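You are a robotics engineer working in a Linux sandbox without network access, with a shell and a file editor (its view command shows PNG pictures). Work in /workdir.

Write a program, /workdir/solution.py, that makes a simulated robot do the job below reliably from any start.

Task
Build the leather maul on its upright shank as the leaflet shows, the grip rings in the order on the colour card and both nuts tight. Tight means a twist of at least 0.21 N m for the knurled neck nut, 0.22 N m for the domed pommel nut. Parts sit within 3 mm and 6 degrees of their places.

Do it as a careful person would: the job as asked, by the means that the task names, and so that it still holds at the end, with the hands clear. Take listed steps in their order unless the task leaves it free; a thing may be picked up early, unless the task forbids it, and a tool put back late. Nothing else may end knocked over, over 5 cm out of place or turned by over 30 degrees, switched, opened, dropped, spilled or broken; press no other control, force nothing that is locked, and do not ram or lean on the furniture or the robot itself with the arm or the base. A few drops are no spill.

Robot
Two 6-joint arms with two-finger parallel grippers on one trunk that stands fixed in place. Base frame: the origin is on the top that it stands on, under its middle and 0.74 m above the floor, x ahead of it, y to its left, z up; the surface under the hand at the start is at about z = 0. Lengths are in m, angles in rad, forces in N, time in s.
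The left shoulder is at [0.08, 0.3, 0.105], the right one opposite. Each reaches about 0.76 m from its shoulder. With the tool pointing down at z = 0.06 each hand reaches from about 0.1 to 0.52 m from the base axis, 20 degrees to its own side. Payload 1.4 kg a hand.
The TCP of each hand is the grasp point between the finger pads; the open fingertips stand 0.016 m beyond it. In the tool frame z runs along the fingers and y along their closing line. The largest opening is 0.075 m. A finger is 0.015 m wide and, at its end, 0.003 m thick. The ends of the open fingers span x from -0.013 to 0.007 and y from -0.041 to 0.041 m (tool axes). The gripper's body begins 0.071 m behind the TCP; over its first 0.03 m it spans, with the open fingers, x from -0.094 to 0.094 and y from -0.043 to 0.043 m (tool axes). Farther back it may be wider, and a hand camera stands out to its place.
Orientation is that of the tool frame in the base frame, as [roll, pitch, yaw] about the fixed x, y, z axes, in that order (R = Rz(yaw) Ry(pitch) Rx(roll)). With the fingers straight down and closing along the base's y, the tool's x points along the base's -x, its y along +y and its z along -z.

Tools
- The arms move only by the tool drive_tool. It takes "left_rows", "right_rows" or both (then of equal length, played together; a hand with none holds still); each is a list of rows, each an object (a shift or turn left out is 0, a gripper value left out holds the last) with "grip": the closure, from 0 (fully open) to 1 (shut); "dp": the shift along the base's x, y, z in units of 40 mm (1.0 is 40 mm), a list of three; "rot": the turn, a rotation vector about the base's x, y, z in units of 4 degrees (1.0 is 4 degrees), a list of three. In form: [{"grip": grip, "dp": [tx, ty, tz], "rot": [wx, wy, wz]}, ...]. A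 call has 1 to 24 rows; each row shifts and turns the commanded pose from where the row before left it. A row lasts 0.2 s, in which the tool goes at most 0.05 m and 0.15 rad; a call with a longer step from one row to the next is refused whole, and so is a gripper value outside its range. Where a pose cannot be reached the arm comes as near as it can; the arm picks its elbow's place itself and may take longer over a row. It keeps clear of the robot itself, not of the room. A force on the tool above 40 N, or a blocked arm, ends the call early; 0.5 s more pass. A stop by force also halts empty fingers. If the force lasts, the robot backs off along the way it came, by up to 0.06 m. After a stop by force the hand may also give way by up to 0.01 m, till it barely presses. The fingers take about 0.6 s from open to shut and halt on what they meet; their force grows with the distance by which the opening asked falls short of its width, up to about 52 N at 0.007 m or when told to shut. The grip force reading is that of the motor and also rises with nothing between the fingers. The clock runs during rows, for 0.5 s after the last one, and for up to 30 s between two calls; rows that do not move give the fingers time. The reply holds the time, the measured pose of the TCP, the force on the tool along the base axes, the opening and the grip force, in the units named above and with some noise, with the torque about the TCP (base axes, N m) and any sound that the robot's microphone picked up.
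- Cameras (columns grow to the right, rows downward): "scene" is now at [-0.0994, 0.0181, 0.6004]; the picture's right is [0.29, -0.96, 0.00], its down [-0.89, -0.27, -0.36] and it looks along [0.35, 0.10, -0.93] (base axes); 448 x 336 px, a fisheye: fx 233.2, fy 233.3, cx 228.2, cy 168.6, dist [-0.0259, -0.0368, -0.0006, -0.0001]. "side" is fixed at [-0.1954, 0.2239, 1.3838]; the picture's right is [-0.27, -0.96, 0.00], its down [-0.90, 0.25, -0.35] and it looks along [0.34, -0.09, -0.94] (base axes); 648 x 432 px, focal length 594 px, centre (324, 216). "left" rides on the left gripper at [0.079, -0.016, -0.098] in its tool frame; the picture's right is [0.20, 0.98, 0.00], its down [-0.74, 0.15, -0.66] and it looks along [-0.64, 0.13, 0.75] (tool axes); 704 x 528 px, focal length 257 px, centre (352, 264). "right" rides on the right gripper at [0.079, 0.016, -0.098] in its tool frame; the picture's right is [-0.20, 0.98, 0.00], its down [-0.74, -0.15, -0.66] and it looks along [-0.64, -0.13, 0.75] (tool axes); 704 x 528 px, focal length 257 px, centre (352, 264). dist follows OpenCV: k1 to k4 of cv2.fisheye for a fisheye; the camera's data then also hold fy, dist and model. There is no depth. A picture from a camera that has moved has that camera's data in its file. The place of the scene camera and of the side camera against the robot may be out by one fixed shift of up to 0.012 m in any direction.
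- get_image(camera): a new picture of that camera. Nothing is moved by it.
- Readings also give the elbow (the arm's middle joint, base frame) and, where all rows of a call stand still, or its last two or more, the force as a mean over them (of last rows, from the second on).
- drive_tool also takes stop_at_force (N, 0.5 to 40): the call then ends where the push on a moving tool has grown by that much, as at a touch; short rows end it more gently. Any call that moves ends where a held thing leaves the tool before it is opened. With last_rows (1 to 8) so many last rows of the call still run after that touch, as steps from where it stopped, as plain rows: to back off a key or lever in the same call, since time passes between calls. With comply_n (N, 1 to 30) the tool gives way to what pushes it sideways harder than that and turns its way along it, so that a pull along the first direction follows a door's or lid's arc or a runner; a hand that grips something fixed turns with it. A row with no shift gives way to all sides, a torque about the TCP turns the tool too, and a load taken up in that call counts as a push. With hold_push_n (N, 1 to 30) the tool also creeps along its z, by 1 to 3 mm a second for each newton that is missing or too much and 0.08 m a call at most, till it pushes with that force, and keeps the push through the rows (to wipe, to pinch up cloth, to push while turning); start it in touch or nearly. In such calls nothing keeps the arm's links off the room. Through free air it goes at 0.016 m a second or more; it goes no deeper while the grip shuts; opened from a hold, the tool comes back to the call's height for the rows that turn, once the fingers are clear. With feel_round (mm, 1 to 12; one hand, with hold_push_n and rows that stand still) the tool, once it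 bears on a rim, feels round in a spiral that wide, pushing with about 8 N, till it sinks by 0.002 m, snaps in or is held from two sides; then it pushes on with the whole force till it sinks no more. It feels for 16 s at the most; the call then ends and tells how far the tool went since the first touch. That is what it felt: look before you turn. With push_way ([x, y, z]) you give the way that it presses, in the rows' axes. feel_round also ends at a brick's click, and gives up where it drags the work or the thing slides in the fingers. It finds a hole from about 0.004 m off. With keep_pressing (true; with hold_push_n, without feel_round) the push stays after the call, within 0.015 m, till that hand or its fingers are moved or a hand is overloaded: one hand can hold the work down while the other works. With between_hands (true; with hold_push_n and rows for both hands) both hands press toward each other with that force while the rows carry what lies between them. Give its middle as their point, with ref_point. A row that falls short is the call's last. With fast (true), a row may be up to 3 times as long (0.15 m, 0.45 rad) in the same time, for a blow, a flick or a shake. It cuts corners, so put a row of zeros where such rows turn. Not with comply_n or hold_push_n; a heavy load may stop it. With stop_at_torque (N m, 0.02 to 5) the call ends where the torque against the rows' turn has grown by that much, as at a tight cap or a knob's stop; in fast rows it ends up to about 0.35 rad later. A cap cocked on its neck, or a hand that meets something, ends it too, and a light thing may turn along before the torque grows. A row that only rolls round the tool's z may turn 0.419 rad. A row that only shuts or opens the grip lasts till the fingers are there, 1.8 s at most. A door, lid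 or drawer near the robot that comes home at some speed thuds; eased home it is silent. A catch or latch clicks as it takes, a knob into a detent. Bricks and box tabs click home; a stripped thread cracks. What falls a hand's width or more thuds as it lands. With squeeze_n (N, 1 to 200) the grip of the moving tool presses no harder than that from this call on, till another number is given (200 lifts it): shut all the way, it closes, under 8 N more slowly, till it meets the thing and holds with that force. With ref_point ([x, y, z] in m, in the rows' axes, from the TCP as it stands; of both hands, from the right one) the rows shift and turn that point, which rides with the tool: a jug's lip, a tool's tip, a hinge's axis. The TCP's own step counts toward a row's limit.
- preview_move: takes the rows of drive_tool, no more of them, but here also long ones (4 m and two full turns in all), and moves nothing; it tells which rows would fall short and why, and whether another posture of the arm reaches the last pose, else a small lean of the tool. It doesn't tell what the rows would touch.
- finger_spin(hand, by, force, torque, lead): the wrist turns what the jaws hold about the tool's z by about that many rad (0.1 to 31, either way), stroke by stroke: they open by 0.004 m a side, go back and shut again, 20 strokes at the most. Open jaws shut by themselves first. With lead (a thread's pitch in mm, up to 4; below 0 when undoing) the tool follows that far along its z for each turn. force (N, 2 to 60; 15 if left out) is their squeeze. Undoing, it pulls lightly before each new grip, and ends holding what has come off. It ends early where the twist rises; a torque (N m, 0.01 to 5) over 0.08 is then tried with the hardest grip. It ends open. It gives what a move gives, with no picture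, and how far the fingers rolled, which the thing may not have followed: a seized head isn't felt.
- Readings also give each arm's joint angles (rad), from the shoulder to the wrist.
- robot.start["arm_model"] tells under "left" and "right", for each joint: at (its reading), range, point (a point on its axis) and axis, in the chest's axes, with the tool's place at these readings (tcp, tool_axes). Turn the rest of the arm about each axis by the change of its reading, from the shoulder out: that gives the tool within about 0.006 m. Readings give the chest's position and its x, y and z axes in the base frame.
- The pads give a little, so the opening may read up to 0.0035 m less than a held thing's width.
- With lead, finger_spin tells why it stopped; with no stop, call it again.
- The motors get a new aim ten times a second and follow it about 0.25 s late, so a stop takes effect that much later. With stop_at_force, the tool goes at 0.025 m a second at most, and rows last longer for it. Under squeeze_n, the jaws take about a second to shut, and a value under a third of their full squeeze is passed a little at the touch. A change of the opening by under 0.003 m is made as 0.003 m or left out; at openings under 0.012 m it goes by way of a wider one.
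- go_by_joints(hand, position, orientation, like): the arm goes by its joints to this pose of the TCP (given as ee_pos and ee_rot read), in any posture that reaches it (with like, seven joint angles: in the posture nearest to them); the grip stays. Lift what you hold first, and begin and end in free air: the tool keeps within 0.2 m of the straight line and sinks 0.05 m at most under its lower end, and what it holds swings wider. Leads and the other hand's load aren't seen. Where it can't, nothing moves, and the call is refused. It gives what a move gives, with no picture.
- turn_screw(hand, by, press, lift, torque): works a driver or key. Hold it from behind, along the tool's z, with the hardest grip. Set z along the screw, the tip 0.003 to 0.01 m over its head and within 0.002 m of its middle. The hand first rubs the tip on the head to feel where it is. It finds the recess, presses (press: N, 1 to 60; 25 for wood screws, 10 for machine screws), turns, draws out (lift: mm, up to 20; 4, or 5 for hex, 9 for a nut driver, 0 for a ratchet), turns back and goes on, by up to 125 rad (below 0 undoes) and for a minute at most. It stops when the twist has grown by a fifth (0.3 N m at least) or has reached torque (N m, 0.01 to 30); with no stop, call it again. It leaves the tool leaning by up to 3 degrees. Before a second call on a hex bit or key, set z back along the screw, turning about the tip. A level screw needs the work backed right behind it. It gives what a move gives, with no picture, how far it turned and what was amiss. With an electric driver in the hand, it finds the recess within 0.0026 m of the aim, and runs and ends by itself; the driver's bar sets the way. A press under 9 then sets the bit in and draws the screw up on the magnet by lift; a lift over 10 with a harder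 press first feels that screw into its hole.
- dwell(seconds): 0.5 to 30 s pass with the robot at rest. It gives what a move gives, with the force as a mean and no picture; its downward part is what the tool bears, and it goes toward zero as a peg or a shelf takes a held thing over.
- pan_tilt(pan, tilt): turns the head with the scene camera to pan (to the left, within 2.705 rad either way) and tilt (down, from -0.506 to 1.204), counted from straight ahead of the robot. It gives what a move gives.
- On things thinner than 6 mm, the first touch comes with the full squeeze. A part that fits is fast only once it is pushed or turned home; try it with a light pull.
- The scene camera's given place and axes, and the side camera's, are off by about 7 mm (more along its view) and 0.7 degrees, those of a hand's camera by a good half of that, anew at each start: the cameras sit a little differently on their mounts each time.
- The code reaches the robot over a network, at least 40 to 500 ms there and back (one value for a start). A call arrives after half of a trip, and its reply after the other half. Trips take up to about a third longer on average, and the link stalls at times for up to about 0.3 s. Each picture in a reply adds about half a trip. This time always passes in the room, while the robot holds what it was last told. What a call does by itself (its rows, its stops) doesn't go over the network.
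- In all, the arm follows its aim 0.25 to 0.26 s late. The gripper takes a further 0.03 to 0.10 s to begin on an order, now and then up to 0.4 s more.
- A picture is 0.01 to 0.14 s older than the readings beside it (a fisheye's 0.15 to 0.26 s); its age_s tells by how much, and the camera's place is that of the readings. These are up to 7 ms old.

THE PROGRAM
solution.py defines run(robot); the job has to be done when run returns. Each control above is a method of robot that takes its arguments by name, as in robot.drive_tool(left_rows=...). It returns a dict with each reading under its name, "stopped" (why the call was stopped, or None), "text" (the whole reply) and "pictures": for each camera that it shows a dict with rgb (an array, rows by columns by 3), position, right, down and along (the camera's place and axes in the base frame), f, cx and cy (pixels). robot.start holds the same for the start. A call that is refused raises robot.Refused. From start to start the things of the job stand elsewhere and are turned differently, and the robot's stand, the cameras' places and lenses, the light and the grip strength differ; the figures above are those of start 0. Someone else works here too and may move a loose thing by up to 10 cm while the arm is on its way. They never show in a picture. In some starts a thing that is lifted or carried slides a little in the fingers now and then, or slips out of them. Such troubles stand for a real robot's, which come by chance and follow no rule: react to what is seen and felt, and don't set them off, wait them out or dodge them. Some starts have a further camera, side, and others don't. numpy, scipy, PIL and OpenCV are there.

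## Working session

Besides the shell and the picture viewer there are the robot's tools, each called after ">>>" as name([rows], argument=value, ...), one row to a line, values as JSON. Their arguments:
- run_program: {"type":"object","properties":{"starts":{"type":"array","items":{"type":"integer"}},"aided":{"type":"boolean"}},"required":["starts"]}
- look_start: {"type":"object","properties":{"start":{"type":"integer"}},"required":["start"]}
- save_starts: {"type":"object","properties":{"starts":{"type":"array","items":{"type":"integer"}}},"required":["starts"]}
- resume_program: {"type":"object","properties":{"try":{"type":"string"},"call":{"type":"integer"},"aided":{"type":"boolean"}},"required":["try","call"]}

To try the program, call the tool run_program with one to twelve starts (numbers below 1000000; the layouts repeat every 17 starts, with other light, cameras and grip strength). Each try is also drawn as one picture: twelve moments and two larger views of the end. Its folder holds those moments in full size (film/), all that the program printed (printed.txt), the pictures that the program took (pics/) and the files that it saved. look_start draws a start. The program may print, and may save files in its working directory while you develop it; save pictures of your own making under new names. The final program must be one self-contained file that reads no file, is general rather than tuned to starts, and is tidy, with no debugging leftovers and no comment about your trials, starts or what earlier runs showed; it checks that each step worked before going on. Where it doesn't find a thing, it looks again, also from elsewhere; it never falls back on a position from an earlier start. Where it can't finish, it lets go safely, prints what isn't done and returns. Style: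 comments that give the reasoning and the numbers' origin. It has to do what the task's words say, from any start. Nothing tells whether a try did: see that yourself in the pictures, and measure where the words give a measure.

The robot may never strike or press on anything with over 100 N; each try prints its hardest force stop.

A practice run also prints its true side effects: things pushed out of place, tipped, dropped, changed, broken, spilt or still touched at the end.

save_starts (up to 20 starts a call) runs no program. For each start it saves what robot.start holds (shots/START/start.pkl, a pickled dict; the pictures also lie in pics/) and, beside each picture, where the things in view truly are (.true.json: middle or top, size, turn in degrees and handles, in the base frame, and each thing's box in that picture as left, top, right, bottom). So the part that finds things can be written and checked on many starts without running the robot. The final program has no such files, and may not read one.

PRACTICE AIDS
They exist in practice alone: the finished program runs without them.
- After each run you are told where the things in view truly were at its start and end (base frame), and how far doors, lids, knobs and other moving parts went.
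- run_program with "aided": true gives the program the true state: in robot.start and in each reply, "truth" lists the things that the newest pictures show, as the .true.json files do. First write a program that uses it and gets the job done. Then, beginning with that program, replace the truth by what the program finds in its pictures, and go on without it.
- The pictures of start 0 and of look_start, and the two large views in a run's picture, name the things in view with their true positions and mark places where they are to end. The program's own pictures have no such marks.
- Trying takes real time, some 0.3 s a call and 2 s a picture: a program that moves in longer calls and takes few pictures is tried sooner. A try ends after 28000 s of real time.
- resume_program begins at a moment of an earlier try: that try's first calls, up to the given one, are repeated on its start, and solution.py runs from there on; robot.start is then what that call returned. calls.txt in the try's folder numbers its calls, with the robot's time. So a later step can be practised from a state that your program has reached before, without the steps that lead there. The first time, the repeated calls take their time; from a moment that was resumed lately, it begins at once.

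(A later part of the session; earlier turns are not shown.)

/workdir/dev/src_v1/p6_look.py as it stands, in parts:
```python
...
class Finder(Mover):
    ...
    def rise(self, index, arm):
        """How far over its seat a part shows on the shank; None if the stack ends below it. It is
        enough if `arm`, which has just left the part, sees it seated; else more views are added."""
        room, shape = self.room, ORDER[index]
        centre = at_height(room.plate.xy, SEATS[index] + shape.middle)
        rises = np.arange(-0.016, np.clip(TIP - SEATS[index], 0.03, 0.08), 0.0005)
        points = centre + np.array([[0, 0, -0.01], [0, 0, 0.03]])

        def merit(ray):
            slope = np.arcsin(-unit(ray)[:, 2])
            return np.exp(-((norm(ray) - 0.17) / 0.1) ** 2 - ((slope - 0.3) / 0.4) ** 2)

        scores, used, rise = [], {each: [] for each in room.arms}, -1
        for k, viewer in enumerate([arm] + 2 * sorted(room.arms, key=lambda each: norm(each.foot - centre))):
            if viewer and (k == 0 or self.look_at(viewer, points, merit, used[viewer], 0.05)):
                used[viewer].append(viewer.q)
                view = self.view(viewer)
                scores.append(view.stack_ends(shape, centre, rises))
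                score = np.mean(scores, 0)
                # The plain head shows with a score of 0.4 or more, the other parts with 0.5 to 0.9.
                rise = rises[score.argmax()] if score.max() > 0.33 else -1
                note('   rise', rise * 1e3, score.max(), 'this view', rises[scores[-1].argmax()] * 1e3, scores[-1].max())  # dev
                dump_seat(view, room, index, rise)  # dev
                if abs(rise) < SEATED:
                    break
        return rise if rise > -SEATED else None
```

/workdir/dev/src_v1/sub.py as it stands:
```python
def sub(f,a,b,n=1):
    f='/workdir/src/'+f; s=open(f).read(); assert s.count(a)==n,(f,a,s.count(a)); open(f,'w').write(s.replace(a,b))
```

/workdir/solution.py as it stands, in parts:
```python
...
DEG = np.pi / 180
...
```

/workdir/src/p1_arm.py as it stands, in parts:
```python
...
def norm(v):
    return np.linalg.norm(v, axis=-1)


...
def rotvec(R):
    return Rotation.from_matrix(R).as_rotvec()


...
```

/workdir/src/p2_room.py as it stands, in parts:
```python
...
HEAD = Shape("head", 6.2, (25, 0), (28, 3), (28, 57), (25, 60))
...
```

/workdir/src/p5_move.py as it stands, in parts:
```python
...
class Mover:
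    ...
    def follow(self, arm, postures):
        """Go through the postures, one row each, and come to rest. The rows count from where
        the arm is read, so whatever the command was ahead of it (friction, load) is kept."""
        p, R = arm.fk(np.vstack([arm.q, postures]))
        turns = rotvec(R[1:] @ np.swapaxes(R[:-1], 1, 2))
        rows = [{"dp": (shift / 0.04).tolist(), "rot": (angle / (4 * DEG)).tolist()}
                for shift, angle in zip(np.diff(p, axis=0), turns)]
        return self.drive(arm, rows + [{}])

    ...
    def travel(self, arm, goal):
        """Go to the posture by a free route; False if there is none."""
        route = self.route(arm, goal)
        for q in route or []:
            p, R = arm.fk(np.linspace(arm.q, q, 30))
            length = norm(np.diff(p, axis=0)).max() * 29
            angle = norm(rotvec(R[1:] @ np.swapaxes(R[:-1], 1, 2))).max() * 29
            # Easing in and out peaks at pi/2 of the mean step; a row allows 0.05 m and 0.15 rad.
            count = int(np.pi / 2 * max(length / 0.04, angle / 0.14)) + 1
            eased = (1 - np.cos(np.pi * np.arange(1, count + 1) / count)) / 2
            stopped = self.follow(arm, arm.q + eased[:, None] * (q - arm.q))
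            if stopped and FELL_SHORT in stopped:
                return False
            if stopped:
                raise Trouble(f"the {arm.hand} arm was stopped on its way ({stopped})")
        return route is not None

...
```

```bash
cd /workdir/src; cat p3_see.py
```

```text
from p2_room import *  # build


# ---------------------------------------------------------------------------- pictures

def contrast(a, b):
    """Difference of two tones. Brightness counts half, since shadows and glare change it too."""
    d = a - b
    return norm(d - 0.5 * d.mean(-1, keepdims=True))


def chroma(tone):
    return tone - tone.mean(-1, keepdims=True)


def sample(image, uv):
    """The image's values at an array of places. OpenCV wants them as a block of short rows."""
    count = uv.size // 2
    block = np.zeros((count // 1024 + 1, 1024, 2), np.float32)
    block.reshape(-1, 2)[:count] = uv.reshape(-1, 2)
    values = cv2.remap(image, block, None, cv2.INTER_LINEAR, borderMode=cv2.BORDER_REPLICATE)
    return values.reshape(-1, *image.shape[2:])[:count].reshape(uv.shape[:-1] + image.shape[2:])


class View:
    """A picture and the place it was taken from.

    Tones are logarithms of the pixel values, so their differences do not depend on the
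    light's strength or the camera's colour cast. `table` tells how much each pixel has the
    table's colour, which is taken from this picture, starting from the guess given.
    """

    def __init__(self, picture, arm=None, table_colour=None):
        self.tone = np.log(cv2.GaussianBlur(picture["rgb"].astype(np.float32), (0, 0), 0.7) + 8)
        self.size = np.array(self.tone.shape[1::-1])
        self.f = np.array([picture["f"], picture.get("fy", picture["f"])])
        self.centre = np.array([picture["cx"], picture["cy"]]) - 0.5
        self.fisheye = picture.get("dist")
        self.p, self.R = picture_pose(picture)
        self.arm = arm
        if arm:
            R = self.R @ arm.eye_axes.T
            self.q = arm.ik(self.p - R @ arm.eye, R)[0]
            self.p, self.R = arm.camera(self.q)
        self._find_table(table_colour)

    def _find_table(self, colour):
        colours = chroma(self.tone)
        if colour is None:
            ahead = at_height(grid(np.linspace(0.1, 0.4, 30), np.linspace(-0.25, 0.25, 50)), 0)
            colour = np.median(sample(colours, self.project(ahead)), 0)
        some = colours[::4, ::4].reshape(-1, 3)
        for width in (0.10, 0.07, 0.05):
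            near = norm(some - colour) < width
            colour = np.median(some[near], 0) if near.sum() > 50 else colour
        # Glare pales the table to about half of its colour; deep shade strengthens it a little.
        share = np.clip(colours @ colour / (colour @ colour + 1e-6), 0.55, 1.3)
        self.table = np.exp(-0.5 * (norm(colours - share[..., None] * colour) / 0.045) ** 2).astype(np.float32)
        self.table_colour = colour
        # Paper has no more colour than warm light gives it, and is not much darker than the table even in shade.
        level = self.tone.mean(-1)
        level -= np.average(level, weights=self.table ** 4 + 1e-9)
        self.paper = (1 - self.table) * np.exp(-(norm(colours) / 0.32) ** 4) * np.clip(2 + 4 * level, 0, 1)
        self.paper = self.paper.astype(np.float32)

    def project(self, points):
        d = (points - self.p) @ self.R
        if self.fisheye is None:
            return self.centre + self.f * d[..., :2] / np.maximum(d[..., 2:], 1e-3)
        angle = np.arctan2(norm(d[..., :2]), d[..., 2])[..., None]
        bent = angle * np.polyval([*self.fisheye[::-1], 1], np.minimum(angle, 1.1) ** 2)
        return self.centre + self.f * unit(d[..., :2]) * bent

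    def shows(self, uv, border=2):
        inside = ((uv > border) & (uv < self.size - 1 - border)).all(-1)
        # A fisheye's picture is black beyond 0.92 focal lengths from its middle.
        return inside if self.fisheye is None else inside & (norm((uv - self.centre) / self.f) < 0.92)

    def outline(self, points, count=48):
        """Evenly spread places on the outline of a convex body: in space, in the picture, and
        the outward normals in the picture."""
        uv = self.project(points)
        hull = cv2.convexHull(uv.astype(np.float32), returnPoints=False)[:, 0]
        hull = np.r_[hull, hull[0]]
        way = np.r_[0, np.cumsum(norm(np.diff(uv[hull], axis=0)))]
        stations = (np.arange(count) + 0.5) / count * way[-1]
        rim = np.stack([np.interp(stations, way, column) for column in points[hull].T], 1)
        uv = self.project(rim)
        normals = unit(np.roll(uv, -1, 0) - np.roll(uv, 1, 0))[:, ::-1] * [1, -1]
        return rim, uv, normals * np.sign(((uv - uv.mean(0)) * normals).sum())

    def edges(self, uv, normals, reach):
        """Offset (px) and strength of the best edge within reach along each normal. Edges with
        table on their outer side come first, which passes over a part's inner rim."""
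        steps = np.arange(-reach - 1.5, reach + 1.6, 0.25)
        places = uv[:, None] + steps[:, None] * normals[:, None]
        profile = sample(self.tone, places)
        strength, steps = contrast(profile[:, 8:], profile[:, :-8]), steps[4:-4]
        outside = sample(self.table, places[:, 4:-4] + 3 * normals[:, None])
        peaks = strength >= np.maximum(np.roll(strength, 1, 1), np.roll(strength, -1, 1))
        merit = np.sqrt(strength) * peaks * (0.3 + outside) * (1 - 0.3 * (steps / reach) ** 2)
        best = np.argmax(merit[:, 2:-2], 1) + 2
        before, peak, after = (strength[np.arange(len(uv)), best + k] for k in (-2, 0, 2))
        between = 0.25 * (before - after) / np.minimum(before - 2 * peak + after, -1e-6)
        return steps[best] + between.clip(-0.5, 0.5), peak

    def fit(self, shape, centre, reach=0.005):
        """Move an upright part until its outline lies on edges. Returns its centre and the share
        of the outline that found an edge."""
        centre = np.array(centre)
        for narrowing in (1, 0.5, 0.3):
            pixels = max(self.f[0] / max((centre - self.p) @ self.R[:, 2], 0.05) * reach * narrowing, 1.5)
            rim, uv, normals = self.outline(shape.points + centre)
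            offsets, strength = self.edges(uv, normals, pixels)
            slopes = ((self.project(rim + 1e-4 * np.eye(3)[:, None]) - uv) * normals).sum(-1).T / 1e-4
            weight = trust = np.minimum(strength / 0.12, 1) * self.shows(uv)
            for _ in range(5):
                move = np.linalg.solve((slopes.T * weight) @ slopes + 100 * np.eye(3), (slopes.T * weight) @ offsets)
                miss = offsets - slopes @ move
                weight = trust / (1 + (miss / (0.4 * pixels)) ** 2) ** 2
            centre += move
        return centre, np.mean(trust * np.exp(-0.5 * (miss / 0.6) ** 2))

    def bore(self, top):
        """Middle and radius of the dark bore near `top` in a part's top face; the radius is 0
        if no round dark spot is there."""
        spots = at_height(grid(*[np.linspace(-0.014, 0.014, 41)] * 2), 0)
        r = norm(spots)
        face = sample(self.tone, self.project(top + spots)).mean(-1).reshape(41, 41)
        dip = cv2.GaussianBlur(face, (0, 0), 7) - cv2.GaussianBlur(face, (0, 0), 3.5)
        top = top + spots[np.argmax(np.where(r < 0.007, dip.ravel(), -1))]
        for _ in range(3):
            light = np.exp(sample(self.tone, self.project(top + spots))).mean(-1)
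            dark = (1 - light / np.median(light[(r > 0.0095) & (r < 0.013)]))[r < 0.009]
            depth = max(np.percentile(dark, 97), 0.01)
            share = np.clip((dark / depth - 0.3) / 0.4, 1e-6, 1)
            top = top + share @ spots[r < 0.009] / share.sum()
        radius = 0.009 * np.sqrt(share.mean())
        # Of all spots of one area, a disc lies closest round its middle.
        scatter = np.sqrt(2 * share @ r[r < 0.009] ** 2 / share.sum()) / radius
        return top, radius * (depth > 0.35 and scatter < 1.07 and 0.003 < radius < 0.0075)

    def finger_ray(self, side):
        """Direction (camera axes) in which the first corner of a finger is seen, or None."""
        p, R = self.arm.tool(self.q)
        corners = p + self.arm.finger(side) @ R.T
        _, uv, normals = self.outline(corners, 80)
        tip = self.project(corners[0])
        uv, normals = (each[norm(uv - tip) < 24] for each in (uv, normals))
        shifts = grid(*[np.arange(-26.0, 27)] * 2)
        inner, outer = (sample(self.tone, shifts[:, None] + uv + k * normals) for k in (-2, 2))
        # The finger is even in tone, and darker than nearly all that lies behind it.
        score = (np.tanh(contrast(inner, outer) / 0.15) * np.sign((outer - inner).mean(-1))).mean(1)
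        score -= np.tanh(inner.mean(-1).std(1))
        shift = shifts[np.argmax(score)]
        for reach in (3, 2):
            shift = shift + np.linalg.lstsq(normals, self.edges(uv + shift, normals, reach)[0].clip(-1.5, 1.5))[0]
        return unit(np.r_[(tip + shift - self.centre) / self.f, 1]) if score.max() > 0.75 else None

    def round_things(self):
        """Centres of places where the outline of a part has a different tone inside and an even
        table all round outside, best first."""
        pixel, corner = 0.002, np.array([-0.15, -0.85])
        table = at_height(corner + np.stack(np.meshgrid(np.arange(520), np.arange(850)), -1) * pixel, 0)
        from_above = sample(np.dstack([self.tone, self.table]), self.project(table))
        from_above = cv2.GaussianBlur(from_above, (0, 0), 1)
        places = table[::2, :440:2]
        rays = places - self.p
        # Flatter than 22 degrees a part is too few pixels deep to be placed well.
        usable = self.shows(self.project(places)) & (norm(rays) < self.p[2] / np.sin(22 * DEG))
        around = np.linspace(0, 2 * np.pi, 12, endpoint=False)
        outward = np.c_[np.cos(around), np.sin(around)][:, None]
        found = []
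        for shape in (RING, WIDE_WASHER, HEAD):
            rim = rays[usable][:, :2] + shape.radius * outward
            # The outline is the top rim on the far side and the bottom rim on the near side.
            z = np.where((rim * outward).sum(-1) > 0, shape.height, 0)
            rim = self.p[:2] + rim * (self.p[2] / np.maximum(self.p[2] - z, 0.005))[..., None] - corner
            inner, outer = (sample(from_above, (rim + side * outward) / pixel) for side in (-0.005, 0.005))
            parted = np.tanh(contrast(inner[..., :3], outer[..., :3]) / 0.2) * np.sqrt(outer[..., 3])
            parted = np.maximum(parted, outer[..., 3] - inner[..., 3])
            uneven = np.tanh(contrast(outer[..., :3], np.roll(outer[..., :3], 1, 0)) / 0.3)
            score = np.zeros(usable.shape)
            score[usable] = (parted - 0.4 * uneven).mean(0)
            score = cv2.GaussianBlur(score, (0, 0), 0.6)
            peaks = (score > 0.35) & (score == maximum_filter(score, 7))
            found += [(s, shape, at_height(place, shape.middle)) for s, place in zip(score[peaks], places[peaks])]
        return sorted(found, key=lambda item: -item[0])

    def colour_of(self, shape, centre):
        """Colour of a part: its chroma against the table's, and its brightness against the
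        table around it. Neither depends on the camera or the light."""
        uv = self.outline(shape.points + centre, 32)[1]
        middle = uv.mean(0)
        inside = sample(self.tone, middle + (uv - middle) * np.linspace(0.45, 0.85, 5)[:, None, None]).reshape(-1, 3)
        around = middle + (uv - middle) * np.array([1.6, 2.0])[:, None, None]
        level = np.average(sample(self.tone, around).mean(-1), weights=sample(self.table, around) + 1e-6)
        # Sheen only ever pales a colour, so the more colourful half of the pixels is the truer.
        strength = norm(chroma(inside))
        tone = np.median(inside[strength >= np.median(strength)], 0)
        return chroma(tone) - self.table_colour + tone.mean() - level

    def across(self, point):
        """The level direction square to the line of sight."""
        return unit(np.cross(point - self.p, UP))

    def rod(self, xy, lowest):
        """How far across the line of sight the rod stands from xy; None if it does not show.
        The steel mirrors its surroundings, so its edges are faint. What tells them from the
        background's is that they are upright, unbroken from the tip down, and 7.4 mm apart."""
        pixel, across = 0.0002, self.across(at_height(xy, TIP))
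        heights, offsets = np.arange(TIP - 0.002, lowest, -2 * pixel), np.arange(-0.02, 0.02, pixel)
        points = at_height(xy, 0) + heights[:, None, None] * UP + offsets[:, None] * across
        step = norm(points[0, 0] - self.p) / self.f[0]
        sideways, upward = (contrast(*(cv2.blur(sample(self.tone, self.project(points + k * step * way)), (1, 11))
                                       for k in (-1, 1))) for way in (across, UP))
        edge = np.exp(np.log(np.maximum(sideways - upward, 0) + 0.01).mean(0))
        half = round(0.0037 / pixel)
        sides = np.sqrt(np.roll(edge, half) * np.roll(edge, -half))
        between = np.convolve(edge, np.ones(2 * half + 9), "same")
        best = np.argmax(sides * between ** 2 * (abs(offsets) < 0.012))
        note('      rod clarity', sides[best])  # dev
        return offsets[best] if sides[best] > 0.04 else None

    def stack_ends(self, shape, centre, rises):
        """For each rise over `centre`, how well the stack seems to end in such a part there:
        its top and both its sides lie on edges, and the sides do not go on above it."""
        across = self.across(centre)
        rim, _, normals = self.outline(centre + shape.points, 128)
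        facing_up = normals @ unit(self.project(centre + 0.001 * UP) - self.project(centre))
        side = (rim - centre) @ across
        shifts = grid(np.arange(-0.006, 0.0061, 0.0005), rises) @ [across, UP]
        uv = self.project(rim + shifts[:, None])
        steps = [contrast(*(sample(self.tone, uv + k * normals) for k in (-width, width))) for width in (1.2, 3)]
        edges = (np.tanh(np.minimum(*steps) / 0.2) * self.shows(uv)).reshape(-1, len(rises), len(rim))
        top, left, right = (edges[..., part].mean(-1) for part in (
            (facing_up > 0.5) & (abs(side) > 0.006), *((abs(facing_up) < 0.5) & (k * side > 0) for k in (-1, 1))))
        sides = np.sqrt(left * right)
        above = np.minimum(np.searchsorted(rises, rises + min(shape.height, 0.012)), len(rises) - 1)
        return (np.sqrt(top * sides) - 0.5 * sides[:, above]).max(0)

    def seek(self, points, shifts, cover):
        """For each shift in space, how well the outline of a body lies on edges (0 to 1), leaving
        out what lies behind the body `cover`."""
        rim, uv, normals = self.outline(points, 96)
        hull = cv2.convexHull(self.project(cover).astype(np.float32))
        free = self.shows(uv) & [cv2.pointPolygonTest(hull, tuple(place), True) < -2 for place in uv]
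        uv = self.project(rim[free] + shifts[:, None])
        inner, outer = (sample(self.tone, uv + k * normals[free]) for k in (-1.2, 1.2))
        return np.tanh(contrast(inner, outer) / 0.25).sum(1) / max(free.sum(), 20)

    def value(self, layer, points):
        uv = self.project(points)
        return sample(layer, uv) * self.shows(uv)


# A template is a list of groups of point pairs, in a box's own axes: a function that gives the
# worth of a pair in a view, the pairs' inner points and their outer points.

def paper_on_table(view, inner, outer):
    return view.value(view.paper, inner) * view.value(view.table, outer)


def paper_edge(view, inner, outer):
    step = contrast(sample(view.tone, view.project(inner)), sample(view.tone, view.project(outer)))
    return view.value(view.paper, inner) * np.maximum(view.value(view.table, outer), 0.7 * np.tanh(step / 0.2))


def print_on_paper(view, inner, outer):
    step = contrast(sample(view.tone, view.project(inner)), sample(view.tone, view.project(outer)))
    return np.tanh(step / 0.4) * view.value(view.paper, outer)


def board_on_table(view, inner, outer):
    unlike = [norm(chroma(sample(view.tone, view.project(points))) - view.table_colour) for points in (inner, outer)]
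    return np.clip((unlike[0] - unlike[1]) / 0.3, 0, 1) * view.shows(view.project(outer))


def sign_template(size, slack):
    sign = Sign((0, 0), 0, size)
    half, length = size[1] / 2, (size[2] - 0.002) / np.cos(LEAN)
    across, up = np.linspace(-0.85, 0.85, 6) * half, np.linspace(0.015, 0.12, 6)
    groups = [(paper_on_table, sign.face(across, 0.003 + slack), sign.face(across, 0) - [slack, 0, 0]),
              (paper_edge, sign.face(across, length - slack), sign.face(across, length + slack))]
    groups += [(paper_edge, sign.face(side * (half - slack), up), sign.face(side * (half + slack), up))
               for side in (-1, 1)]
    if size[1] == CARD_SIZE[1]:
        groups.append((print_on_paper, sign.face(STRIPE_MIDDLE, STRIPES), sign.face(0.07, STRIPES)))
    return groups


def stripes_template(slack):
    """The four borders of the card's block of stripes."""
    card, across = Sign((0, 0), 0, CARD_SIZE), STRIPE_MIDDLE + np.linspace(-0.025, 0.025, 6)
    groups = []
    for side, end in ((-1, STRIPES[0]), (1, STRIPES[-1])):
        groups.append((print_on_paper, *(card.face(across, end + side * (0.005 + k * slack)) for k in (-1, 1))))
        groups.append((print_on_paper, *(card.face(STRIPE_MIDDLE + side * (0.032 + k * slack), STRIPES) for k in (-1, 1))))
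    return groups


def plate_template(size, slack):
    groups = []
    for quarter in range(4):
        out, along = size[quarter % 2] / 2, np.linspace(-0.4, 0.4, 5) * size[1 - quarter % 2]
        inner, outer = (at_height(grid([out + side * slack], along), size[2] / 2) for side in (-1, 1))
        groups.append((board_on_table, inner @ turn(2, quarter * np.pi / 2).T, outer @ turn(2, quarter * np.pi / 2).T))
    return groups


def best_pose(views, template, poses):
    """The x, y, yaw among `poses` that fits the template best, and how well (0 to 1). Every
    group has to fit, but one that is hidden does not rule a pose out."""
    score = np.ones(len(poses))
    for worth, inner, outer in template:
        axes, origin = np.swapaxes(turn(2, poses[:, 2]), 1, 2), at_height(poses, 0)[:, None]
        score *= 0.1 + 0.9 * np.mean([worth(v, origin + inner @ axes, origin + outer @ axes).mean(1) for v in views], 0)
        kept = np.argsort(-score)[:max(len(poses) // 4, 3000)]
        poses, score = poses[kept], score[kept]
    return poses[0], score[0] ** (1 / len(template))
```

```bash
cd /workdir/src; cat p4_map.py
```

```text
from p3_see import *  # build


# ---------------------------------------------------------------------------- the map

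class Sighting:
    """One part in one hand picture. `ray` (camera axes) points at its bore, or where none
    shows at its middle; `level` is that point's share of the part's height."""

    def __init__(self, view, shape, centre, fit):
        top, bore = view.bore(centre + UP * shape.middle)
        if not bore and shape is not HEAD:
            as_pommel, pommel_fit = view.fit(POMMEL, view.p + (centre - view.p) * POMMEL.radius / shape.radius)
            if pommel_fit > fit:
                shape, centre, fit = POMMEL, as_pommel, pommel_fit
        self.arm, self.q, self.shape, self.fit = view.arm, view.q, shape, fit
        self.level = 1 if bore else 0.5
        self.ray = unit(((top if bore else centre) - view.p) @ view.R)
        self.angles = np.array([shape.radius, bore]) / norm(centre - view.p)
        self.colour = view.colour_of(shape, centre)
        self.locate(shape)

    def locate(self, shape):
        """Place, range, radius and bore that follow if such a part stands on the table."""
        eye, axes = self.arm.camera(self.q)
        ray = axes @ self.ray
        self.range = (eye[2] - shape.height * self.level) / max(-ray[2], 0.1)
        self.xy = (eye + ray * self.range)[:2]
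        self.radius, self.bore = self.angles * norm(at_height(self.xy, shape.middle) - eye)


class Thing:
    """A loose part on the table. Its place is expected within `doubt` of `anchor`."""

    def __init__(self, xy, shape, doubt):
        self.xy, self.shape = xy, shape
        self.anchor, self.doubt = xy, doubt
        self.sightings = []
        self.known = False                # whether its colour, too, has told its shape

    def typical(self, feature):
        """Median of a feature over the five nearest sightings."""
        return np.median([feature(s) for s in sorted(self.sightings, key=lambda s: s.range)[:5]], 0)

    def unlike(self, shape):
        """Squared misfit of the measured sizes to a shape. The outline is good to 1.5 mm and
        the bore to 0.6 mm; in a dark part the bore does not always show."""
        bores = [s.bore for s in self.sightings if s.bore]
        holed = len(bores) / len(self.sightings)
        cost = min(((self.typical(lambda s: s.radius) - shape.radius) / 0.0015) ** 2, 4 if shape is NECK_NUT else 25)
        cost += 20 * abs(self.typical(lambda s: s.shape is HEAD) - (shape is HEAD))
        if not shape.bore:
            return cost + 12 * holed
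        return cost + (min(((np.median(bores) - shape.bore) / 0.0006) ** 2, 9) if bores else 0) + 4 * (1 - holed)


# Colours as tones less that of white paper.
BRASS = np.array([0.47, 0.22, -0.69])
STEEL = np.zeros(3)


def unlike_colour(colour, shape, wanted):
    """Squared misfit of a part's colour, in units of the scatter from one view to the next."""
    if wanted is None:
        return 0
    if shape is NECK_NUT:
        # Steel has no colour, and is never as dark as black leather.
        return (norm(chroma(colour)) / 0.07) ** 2 + (min(colour.mean() + 0.4, 0) / 0.3) ** 2
    hue, strength = unit(chroma(wanted)), norm(chroma(wanted))
    seen = colour @ hue
    cost = (norm(chroma(colour) - seen * hue) / (0.035 + 0.02 * strength)) ** 2
    if shape is RING:
        # Leather shows 13 % more colour than its print on the card. Its brightness is taken
        # against the table, whose tone is 0.4 below the paper's.
        cost += ((seen - 1.13 * strength) / (0.05 + 0.1 * strength)) ** 2
        return cost + (((colour - wanted).mean() - 0.4) / 0.35) ** 2
    glare = np.clip(colour.mean(), 0, 0.8)
    return cost + ((seen - (1 - 0.8 * glare) * strength) / (0.12 + 0.15 * glare)) ** 2


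class Map(Room):
    """The room as the cameras find it. The parts on the table serve as landmarks, from which
    the true kinematics of both arms are estimated along with the parts' places."""

    def __init__(self, start):
        super().__init__(start)
        self.landmarks = []               # the things, and those that have since left their place
        self.table_colour = None
        self.white = self.colours = None  # the card's paper, and the colour of each part in ORDER
        self.looks = {arm: 0 for arm in self.arms}
        self.fingers = {arm: [] for arm in self.arms}      # corners in tool axes, and rays to them

    def add(self, thing):
        self.things.append(thing)
        self.landmarks.append(thing)

    def outlines(self, view):
        """Shape, centre, fit and score of the round things in a picture that stand on free table."""
        found = []
        for score, size, start in view.round_things():
            if score < 0.45 or self.box_distance(at_height(start, 0)) < 0.006:
                continue
            if any(norm(start - place) < shape.radius + 0.7 * size.radius for shape, place in found):
                continue
            fits = []
            for shape in [HEAD] if size is HEAD else [RING, WIDE_WASHER]:
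                centre, fit = view.fit(shape, start)
                # The fit takes the range from the size; for a true part that agrees with the table's.
                size_error = abs(np.log(norm(centre - view.p) / norm(start - view.p)))
                if fit > 0.35 and size_error < 0.25 and view.shows(view.outline(shape.points + centre)[1], 0).all():
                    fits.append((fit - 2 * size_error, shape, centre, fit))
            if fits:
                _, shape, centre, fit = max(fits, key=lambda item: item[0])
                found.append((shape, start))
                yield shape, centre, fit, score

    def add_overview(self, view):
        """The head's camera is too coarse to tell parts apart, but shows where to look."""
        for shape, centre, fit, _ in self.outlines(view):
            place = view.p + (centre - view.p) * (view.p[2] - shape.middle) / (view.p[2] - centre[2])
            if fit > 0.5 and self.distance(place[None])[0] > 0.02:
                self.add(Thing(place[:2], shape, 0.04))

    def add_fingers(self, view):
        rays = [(view.arm.finger(side)[0], view.finger_ray(side)) for side in (1, -1)]
        if all(ray is not None for _, ray in rays):
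            self.fingers[view.arm] = rays
            self.adjust()

    def read_card(self, view):
        """Take the rings' colours from the card; False if its stripes do not all show cleanly."""
        near = np.r_[self.card.xy, self.card.yaw] + grid(*[np.linspace(-1, 1, 21)] * 2, [-0.04, 0, 0.04]) * [0.02, 0.02, 1]
        pose = best_pose([view], stripes_template(0.003), near)[0]
        pose, score = best_pose([view], stripes_template(0.0015), pose + grid(*[np.linspace(-1, 1, 7)] * 3) * [0.002, 0.002, 0.03])
        card = Sign(pose[:2], pose[2], CARD_SIZE)
        across = STRIPE_MIDDLE + np.linspace(-0.024, 0.024, 13)
        stripes = sample(view.tone, view.project(card.face(across, STRIPES[:, None])))
        paper = np.median(sample(view.tone, view.project(card.face(0.05, STRIPES))), 0)
        colours = np.median(stripes, 1)
        uneven = np.percentile(contrast(stripes, colours[:, None]), 80, axis=1).max()
        note('card', score, uneven, colours - paper)  # dev
        if score < 0.5 or uneven > 0.15:
            return False
        self.white = chroma(paper) - view.table_colour
        self.colours = [None, BRASS, STEEL, *(colours - paper), BRASS, BRASS]
        return True

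    def assign(self, first):
        """The thing for each place in ORDER from `first` on; None where none fits."""
        things = [t for t in self.things if t.sightings]
        costs = np.full((len(ORDER) - first, len(things) + len(ORDER)), 25.0)
        for j, thing in enumerate(things):
            colour = thing.typical(lambda s: s.colour) - self.white
            costs[:, j] = [thing.unlike(shape) + unlike_colour(colour, shape, wanted)
                           for shape, wanted in zip(ORDER[first:], self.colours[first:])]
        chosen = [things[j] if j < len(things) else None for j in linear_sum_assignment(costs)[1]]
        self.costs = costs[linear_sum_assignment(costs)]  # dev
        for shape, thing in zip(ORDER[first:], chosen):
            if thing:
                thing.shape, thing.known = shape, True
        return chosen

    def choices(self, index):
        """The things that may take this place: its own, and those for later rings of its colour."""
        def alike(k):
            return ORDER[k] is ORDER[index] is RING and contrast(self.colours[k], self.colours[index]) < 0.3

        return [thing for k, thing in enumerate(self.assign(index), index) if thing and (k == index or alike(k))]

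    def match(self, view, sightings):
        """The thing that each sighting shows, or None. Until an arm is calibrated its camera is
        turned by an unknown few degrees, so the turn that explains the most is taken."""
        things = [None] * len(sightings)
        if not sightings or not self.things:
            return things
        doubt = max(5 * 0.6 ** self.looks[view.arm], 0.4) * DEG
        turns = grid(*[np.linspace(-2, 2, 15)] * 3)
        rays = np.array([s.ray for s in sightings]) @ np.swapaxes(rot(turns * doubt) @ view.R, 1, 2)
        rises = np.array([[t.shape.height * s.level for t in self.things] for s in sightings])
        toward = at_height(np.array([[t.xy for t in self.things]] * len(sightings)), rises) - view.p
        vague = np.array([0.002 if t.sightings else 0.008 for t in self.things])
        miss = norm(rays[:, :, None] - unit(toward)) / np.hypot(0.35 * doubt, vague / norm(toward))
        best = miss[np.argmax(np.exp(-0.5 * miss.min(2) ** 2).sum(1) - 0.15 * (turns ** 2).sum(1))]
        for i, j in zip(*linear_sum_assignment(np.minimum(best, 2.5))):
            if best[i, j] < 2.5:
                things[i] = self.things[j]
        return things

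    def add_look(self, view):
        """Take in a hand's picture; returns the things seen in it."""
        outlines = list(self.outlines(view))
        sightings = [Sighting(view, *outline[:3]) for outline in outlines]
        things = self.match(view, sightings)
        for sighting, thing in zip(sightings, things):
            if thing:
                thing.sightings.append(sighting)
        self.looks[view.arm] += sum(map(bool, things)) >= 3
        self.adjust()
        view.p, view.R = view.arm.camera(view.q)
        seen = []
        for sighting, thing, (*_, score) in zip(sightings, things, outlines):
            if not thing or sighting not in thing.sightings:
                thing = self.discover(sighting) if score > 0.55 else None
            if thing:
                seen.append(thing)
        return seen

    def discover(self, sighting):
        sighting.locate(sighting.shape)
        thing = Thing(sighting.xy, sighting.shape, 0.1)
        thing.sightings.append(sighting)
        if min(map(thing.unlike, ORDER)) > 6 or not sighting.bore and sighting.fit < 0.55:
            return None
        # Two parts cannot share a place: the one that was here has been moved, or was misplaced.
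        self.things = [t for t in self.things if norm(t.xy - thing.xy) > 0.025]
        self.add(thing)
        return thing

    def adjust(self):
        """Least squares over all sightings for the arms' errors and the landmarks' places."""
        count = len(Arm.SPREAD)
        x = np.concatenate([arm.errors for arm in self.arms] + [t.xy for t in self.landmarks])
        prior = np.concatenate([Arm.USUAL] * 2 + [t.anchor for t in self.landmarks])
        stiffness = np.concatenate([Arm.SPREAD] * 2 + [[t.doubt] * 2 for t in self.landmarks]) ** -2.0
        terms = [self._terms(arm, k * count) for k, arm in enumerate(self.arms)]
        for _ in range(8):
            normal, pull = np.diag(stiffness), stiffness * (prior - x)
            for term in terms:
                miss, slopes, weight = term(x)
                normal += (slopes.T * weight) @ slopes
                pull -= (slopes.T * weight) @ miss
            step = np.linalg.solve(normal, pull)
            x += step
            if abs(step).max() < 1e-5:
                break
        for k, arm in enumerate(self.arms):
            arm.errors = x[k * count:(k + 1) * count]
        for thing, xy in zip(self.landmarks, x[2 * count:].reshape(-1, 2)):
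            thing.xy = xy
            for sighting in thing.sightings:
                sighting.locate(thing.shape)
            # A sighting that stays far off shows another part, or this one after a move.
            thing.sightings = [s for s in thing.sightings if norm(s.xy - xy) < 0.003 + 0.015 * s.range]
            if thing.sightings and not thing.known:
                thing.shape = min(ORDER, key=lambda shape: thing.unlike(shape) - (shape is RING))

    def _terms(self, arm, first):
        """A function that gives this arm's residuals, their slopes and their weights."""
        count = len(Arm.SPREAD)
        pairs = [(i, s) for i, t in enumerate(self.landmarks) for s in t.sightings if s.arm is arm]
        index = np.array([i for i, _ in pairs], int)
        q = np.array([s.q for _, s in pairs]).reshape(-1, 6)
        heights = np.array([self.landmarks[i].shape.height * s.level for i, s in pairs])
        rays = np.array([s.ray for _, s in pairs] + [ray for _, ray in self.fingers[arm]]).reshape(-1, 3)
        corners = np.array([corner for corner, _ in self.fingers[arm]]).reshape(-1, 3)
        # A bore is found to 0.4 px, which is 0.0015 rad; an outline or a finger to twice that.
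        noise = np.array([0.0015 / s.level for _, s in pairs] + [0.003] * len(corners))

        def misses(errors, xy):
            eye, axes = arm.camera(q, errors)
            to_parts = np.einsum("nj,njk->nk", at_height(xy, heights) - eye, axes)
            to_fingers = (corners - arm.eye - errors[14:17]) @ rot(errors[17:20]) @ arm.eye_axes
            return (unit(np.vstack([to_parts, to_fingers])) - rays) / noise[:, None]

        def term(x):
            errors, xy = x[first:first + count], x[2 * count:].reshape(-1, 2)[index]
            miss = misses(errors, xy)
            slopes = np.zeros(miss.shape + x.shape)
            for i, step in enumerate(1e-6 * np.eye(count)):
                slopes[..., first + i] = (misses(errors + step, xy) - miss) / 1e-6
            for i, step in enumerate(1e-6 * np.eye(2)):
                slopes[np.arange(len(q)), :, 2 * count + 2 * index + i] = (misses(errors, xy + step) - miss)[:len(q)] / 1e-6
            # Sightings far outside the rest count less.
            weight = 1 / (1 + (norm(miss) / max(2, 2 * np.median([0, *norm(miss)]))) ** 2)
            weight[len(q):] = 1
            return miss.ravel(), slopes.reshape(-1, len(x)), np.repeat(weight, 3)

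        return term
```

```bash
cd /workdir/src; cat guard2.py | head -40; ls ../runs | tail -12; cat dev_note.py | head -70
```

```text
import sys,glob,pickle
from p7_job import *
np.set_printoptions(precision=3,suppress=True,linewidth=200)
for d in sorted(glob.glob('/workdir/runs/025*')):
    try: log=pickle.load(open(d+'/log.pkl','rb'))
    except Exception: continue
    st=log[0][2]; room=Room(st); last=None
    for i,(n,kw,r) in enumerate(log):
        if "meet the robot" not in r.get('text',''): continue
        h='left' if 'left_rows' in kw else 'right'; arm=room.arms[h=='right']
        for a in room.arms: a.read(r); a.errors=a.errors*0
        if last is not None and norm(arm.q-last)<.1: continue
        last=arm.q
        c,rad=arm.balls(); k=len(rad)-10
        up=(norm(c[:k,None]-c[None,-5:]).min(-1)-.035-rad[:k]); g=room.guard_distance(c[:k])-rad[:k]
        o=room.arm_distance(c,room.other(arm))-rad
        print(d[-7:],i,h[0],arm.q,'room',round(float(arm.room(arm.q)),2),'upper',up.argmin(),round(up.min(),3),'guard',g.argmin(),round(g.min(),3),'other',round(o.min(),3),arm.tool()[0]-arm.foot)
print(arm.limits.T, arm.links)
024_start35
024_start38
024_start39
024_start42
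024_start47
024_start50
025_start36
025_start38
025_start43
025_start45
025_start46
025_start50
import numpy as np
np.set_printoptions(precision=2,suppress=True,linewidth=190)
CLOCK=[0,0]; NOTES=[]; QUIET=[False]
def note(*a):
    a=[(round(float(x),3) if isinstance(x,(float,np.floating)) else x) for x in a]
    s=f'[{CLOCK[0]:.0f}s #{CLOCK[1]}] '+' '.join(str(x).replace('\n','') for x in a); NOTES.append(s)
    if not QUIET[0]: print(s)
import pickle,cv2
TRUTH=[None]; DUMPS=[]; LAST={}
def _pack(view):
    return dict(p=view.p,R=view.R,f=view.f,centre=view.centre,hand=view.arm.hand,q=view.q,pic=LAST.get('n'),truth=TRUTH[0],clock=tuple(CLOCK))
def dump(view,arm,room,rod,part,rise):
    p,R=arm.tool(view.q if view.arm is arm else None)
    DUMPS.append(dict(_pack(view),kind='align',worker=arm.hand,tool=(p,R),gap=arm.gap,shape=arm.load.shape.name,load=(arm.load.centre.copy(),arm.load.axes.copy()),xy=room.plate.xy.copy(),built=room.built,rod=rod,part=part,rise=rise))
def dump_seat(view,room,index,shift):
    DUMPS.append(dict(_pack(view),kind='seat',xy=room.plate.xy.copy(),index=index,shift=shift))
def true_state(b,arm):
    if not LAST.get('aided'): return
    T=b.robot.get_image(camera=arm.hand).get('truth') or []
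    sh=[t for t in T if 'shank' in t['name']]; hi=[t for t in T if t['centre'][2]>.21]
    if sh and hi:
        p,R=arm.tool(); h=np.cross(R[:,1],[0,0,1]); d=np.array(hi[0]['centre'])-[*sh[0]['centre'][:2],.211+arm.load.shape.middle]
        note('   TRUE along,side,up',np.array([d@h,d@R[:,1],d[2]])*1e3,'tilt',hi[0]['tilt'],'model up',((p+R@arm.load.centre)[2]-.211-arm.load.shape.middle)*1e3)
def true_nut(b,arm,shape):
    T=[t for t in b.robot.log[-1][2].get('truth') or [] if shape.name.split()[0] in t['name'] or 'shank' in t['name']]
    if T: note('   TRUE nut',[(t['centre'][2],t['yaw'],t['tilt']) for t in T])
class Log:
    def __init__(s,robot):
        s.r=robot; s.start=robot.start; s.Refused=robot.Refused; s.log=[('start',{},s.strip(robot.start))]; LAST['aided']='truth' in robot.start; LAST['n']=0
    def strip(s,r):
        r=dict(r); r['pictures']={c:{k:v for k,v in p.items() if k!='rgb'} for c,p in r.get('pictures',{}).items()}; return r
    def __getattr__(s,n):
        f=getattr(s.r,n)
        def g(**kw):
            r=f(**kw); s.log.append((n,kw,s.strip(r))); CLOCK[0]=r.get('clock',CLOCK[0]); CLOCK[1]+=1
            if r.get('pictures'): LAST['n']+=1; TRUTH[0]=r.get('truth')
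            ex=[l for l in r.get('text','').split('\n') if l and not l.startswith(('stops so far','clock','left_','right_','chest','head pan')) and 'joints allow' not in l]
            if ex and n!='get_image': note('   !',n,' '.join(ex)[:300])
            return r
        return g
import copyreg,os
G={}
class P(pickle.Pickler):
    def persistent_id(s,o):
        if isinstance(o,Log): return 'robot'
        if type(o).__name__=='Shape':
            return [k for k,v in G.items() if v is o][0]
        if isinstance(o,type) and G.get(o.__name__) is o and o.__name__!='Rotation': return o.__name__
    def reducer_override(s,o):
        if not isinstance(o,type) and G.get(type(o).__name__) is type(o): return (blank,(type(o),),o.__dict__)
        return NotImplemented
def blank(c): return object.__new__(c)
class U(pickle.Unpickler):
    def persistent_load(s,k): return G[k]
def checkpoint(b,tag=''):
    poses=[a.poses for a in b.room.arms]
    for a in b.room.arms: a.poses=None
    with open(f'ck_{CLOCK[1]}.pkl','wb') as f: P(f).dump(b)
    for a,p in zip(b.room.arms,poses): a.poses=p
    note('checkpoint',tag)
def restore(path,g,robot=None):
    G.update(g); G['robot']=robot
    b=U(open(path,'rb')).load()
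    for a in b.room.arms: a.poses=a._free_poses()
    CLOCK[1]=int(path.split('_')[-1][:-4])
    return b
def logged(fn,g):
    def run(robot):
        import traceback,time
        L=Log(robot); QUIET[0]=True; G.update(g); t0=time.time()
```

```bash
cd /workdir/src; grep -h "meet the robot" ../runs/025_start46/notes.txt | head -3 | cut -c1-400; ls ../dev | tr '\n' ' '; ls | tr '\n' ' '; grep -l preview_move ../dev/*.py *.py; sed -n 70,100p dev_note.py; cat ck.py
```

```text
[845s #470]    ! drive_tool right hand out of reach, approached as far as the arm can: row 17 (row 17: the arm would meet the robot's body; short by 0.003 m and 0.017 rad)
[846s #471]    ! drive_tool right hand out of reach, approached as far as the arm can: row 1 (row 1: the arm would meet the robot's body; short by 0.006 m and 0.035 rad)
[852s #473]    ! drive_tool right hand out of reach, approached as far as the arm can: row 1 (row 1: the arm would meet the robot's body; short by 0.005 m and 0.035 rad)
__pycache__ base.py brief.sh cal1.py cal2.py cal3.py cal_004.pkl colours.pkl devlib.py exp1.py exp10.py exp11.py exp2.py exp3.py exp4.py exp5.py exp6.py exp7.py exp8.py exp9.py fake.py final_v0.py fric.py geo1.py geo2.py kin.py mont.py pics.py probe.py reach.py show.py src_v0 src_v1 stats.py vis.py x3.pkl __pycache__ build.py calls.py chk1.py ck.py collect.py data.py dev_note.py drops.py dry.py dumps.py e1.py e2.py guard.py guard2.py guard3.py moved.py p1_arm.py p2_room.py p3_see.py p4_map.py p5_move.py p6_look.py p7_job.py sub.py t1.py t10.py t11.py t12.py t13.py t14.py t15.py t16.py t17.py t18.py t19.py t2.py t20.py t21.py t22.py t23.py t24.py t25.py t26.py t27.py t27b.py t28.py t29.py t3.py t4.py t5.py t6.py t7.py t8.py t9.py takes.py ../dev/probe.py
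e1.py
p2_room.py
        L=Log(robot); QUIET[0]=True; G.update(g); t0=time.time()
        try:
            if 'arm_model' in robot.start and not robot.start.get('clock'): fn(L)
            else:
                g['note']=note; exec(open('/workdir/src/resume.py').read(),dict(g,robot=L,restore=lambda p:restore('/workdir/runs/'+p,g,L),LAST=LAST))
        except Exception: note(traceback.format_exc().replace('\n',' | ')); print(traceback.format_exc()[-900:])
        finally:
            pickle.dump(L.log,open('log.pkl','wb')); pickle.dump(DUMPS,open('dumps.pkl','wb')); open('notes.txt','w').write('\n'.join(NOTES)+'\n'); print('end',CLOCK,LAST['n'],round(time.time()-t0))
    return run
import sys,glob,pickle
import p7_job,dev_note
from p7_job import *
def cks(run): return sorted(glob.glob(f'/workdir/runs/{run}/ck_*.pkl'),key=lambda p:int(p.split('_')[-1][:-4]))
def get(path,poses=False):
    dev_note.G.update(vars(p7_job)); dev_note.G['robot']=None
    b=dev_note.U(open(path,'rb')).load()
    if poses:
        for a in b.room.arms: a.poses=a._free_poses()
    return b
```

```bash
cd /workdir/src; cat e1.py | head -50; cat guard3.py | head -30
cat > fix1.py <<'EOF'
from sub import sub
sub('p5_move.py','''        turns = rotvec(R[1:] @ np.swapaxes(R[:-1], 1, 2))
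        rows = [{"dp": (shift / 0.04).tolist(), "rot": (angle / (4 * DEG)).tolist()}
                for shift, angle in zip(np.diff(p, axis=0), turns)]
''','''        rows = []
        for shift, angle in zip(np.diff(p, axis=0), rotvec(R[1:] @ np.swapaxes(R[:-1], 1, 2))):
            # A row allows 0.05 m and 0.15 rad.
            parts = int(max(norm(shift) / 0.049, norm(angle) / 0.148)) + 1
            rows += [{"dp": (shift / parts / 0.04).tolist(), "rot": (angle / parts / (4 * DEG)).tolist()}] * parts
''')
sub('p5_move.py','''            # Easing in and out peaks at pi/2 of the mean step; a row allows 0.05 m and 0.15 rad.
''','''            # Easing in and out peaks at pi/2 of the mean step.
''')
sub('p6_look.py','''                # The plain head shows with a score of 0.4 or more, the other parts with 0.5 to 0.9.
                rise = rises[score.argmax()] if score.max() > 0.33 else -1
''','''                # The plain head shows with a score of 0.3 to 0.6, the other parts with 0.5 to 0.9.
                rise = rises[score.argmax()] if score.max() > (0.23 if shape is HEAD else 0.33) else -1
''')
EOF
python3 fix1.py
```

```text
from sub import sub
# ---- room: the robot's own guard
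sub('p2_room.py','''        self.base_plates = [Box(arm.foot[:2], 0, (0.072, 0.2, 0.006)) for arm in self.arms]
''','''        self.base_plates = [Box(arm.foot[:2], 0, (0.072, 0.2, 0.006)) for arm in self.arms]
        self.guarded = [Box(arm.foot[:2], 0, (0.075, 0.215, 0.06)) for arm in self.arms]
''')
sub('p2_room.py','''    @staticmethod
    def base_distance(points, arm):
        return cylinder_distance(points, np.array([[*arm.foot[:2], 0.05, 0.15]]))
''','''    @staticmethod
    def base_distance(points, arm):
        return cylinder_distance(points, np.array([[*arm.foot[:2], 0.055, 0.155]]))

    def guard_distance(self, points):
        """The robot refuses to bring a hand nearer to its feet than this, as preview_move tells."""
        return np.min([box.distance(points) for box in self.guarded] + [self.base_distance(points, arm) for arm in self.arms], 0)
''')
sub('p2_room.py','''self.arm_distance(centres, self.other(arm)))
        upper_arm''','''self.arm_distance(centres, self.other(arm)) - ARMS_APART)
        upper_arm''')
sub('p2_room.py','''self.base_distance(centres[..., :hand, :], arm))''','''self.guard_distance(centres[..., :hand, :]))''')
sub('p2_room.py','''LEAN = 30 * DEG                          # card and leaflet lean back by this
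''','''LEAN = 30 * DEG                          # card and leaflet lean back by this
ARMS_APART = 0.04                        # the robot itself keeps its arms this far apart
''')
# ---- moving
sub('p5_move.py','''            if reply["stopped"]:
                return reply["stopped"]
        return None
''','''            # A row that the robot will not finish ends the call too, but is told only in words.
            stopped = reply["stopped"] or next((line for line in reply["text"].splitlines() if REFUSAL in line), None)
            if stopped:
                return stopped
        return None
''')
sub('p5_move.py','''class Mover:
''','''REFUSAL = "out of reach"


class Mover:
''')
sub('p5_move.py','''            if stopped:
                raise Trouble(f"the {arm.hand} arm was stopped on its way ({stopped})")
''','''            if stopped and REFUSAL in stopped:
                return False
            if stopped:
                raise Trouble(f"the {arm.hand} arm was stopped on its way ({stopped})")
''')
sub('p5_move.py','''        if norm(arm.q - goal) < within or self.travel(arm, goal):
            return
import sys,glob,pickle
from p7_job import *
np.set_printoptions(precision=3,suppress=True,linewidth=200)
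OK=[];BAD=[]
for d in sorted(glob.glob('/workdir/runs/02[0-9]*')):
    try: log=pickle.load(open(d+'/log.pkl','rb')); room=Room(log[0][2])
    except Exception: continue
    for i,(n,kw,r) in enumerate(log):
        if n!='drive_tool' or len((kw.get('left_rows') or kw.get('right_rows')))<2: continue
        h='left' if 'left_rows' in kw else 'right'; arm=room.arms[h=='right']; arm.read(r); arm.errors=arm.errors*0
        e=arm.camera()[0]-arm.foot; l=e@turn(2,arm.q[0]); c,rad=arm.balls()
        v=(norm(e[:2]),*l,np.arctan2(e[1],e[0]),*arm.q[1:5],int(d.split('start')[1]),i,h=='left')
        if v[0]<.1 and v[3]<.15: (BAD if "meet the robot" in r['text'] else OK).append(v)
OK=np.array(OK); BAD=np.array(BAD)
print(BAD); print(len(OK)); print(OK[np.argsort(OK[:,0])][::len(OK)//14])
```

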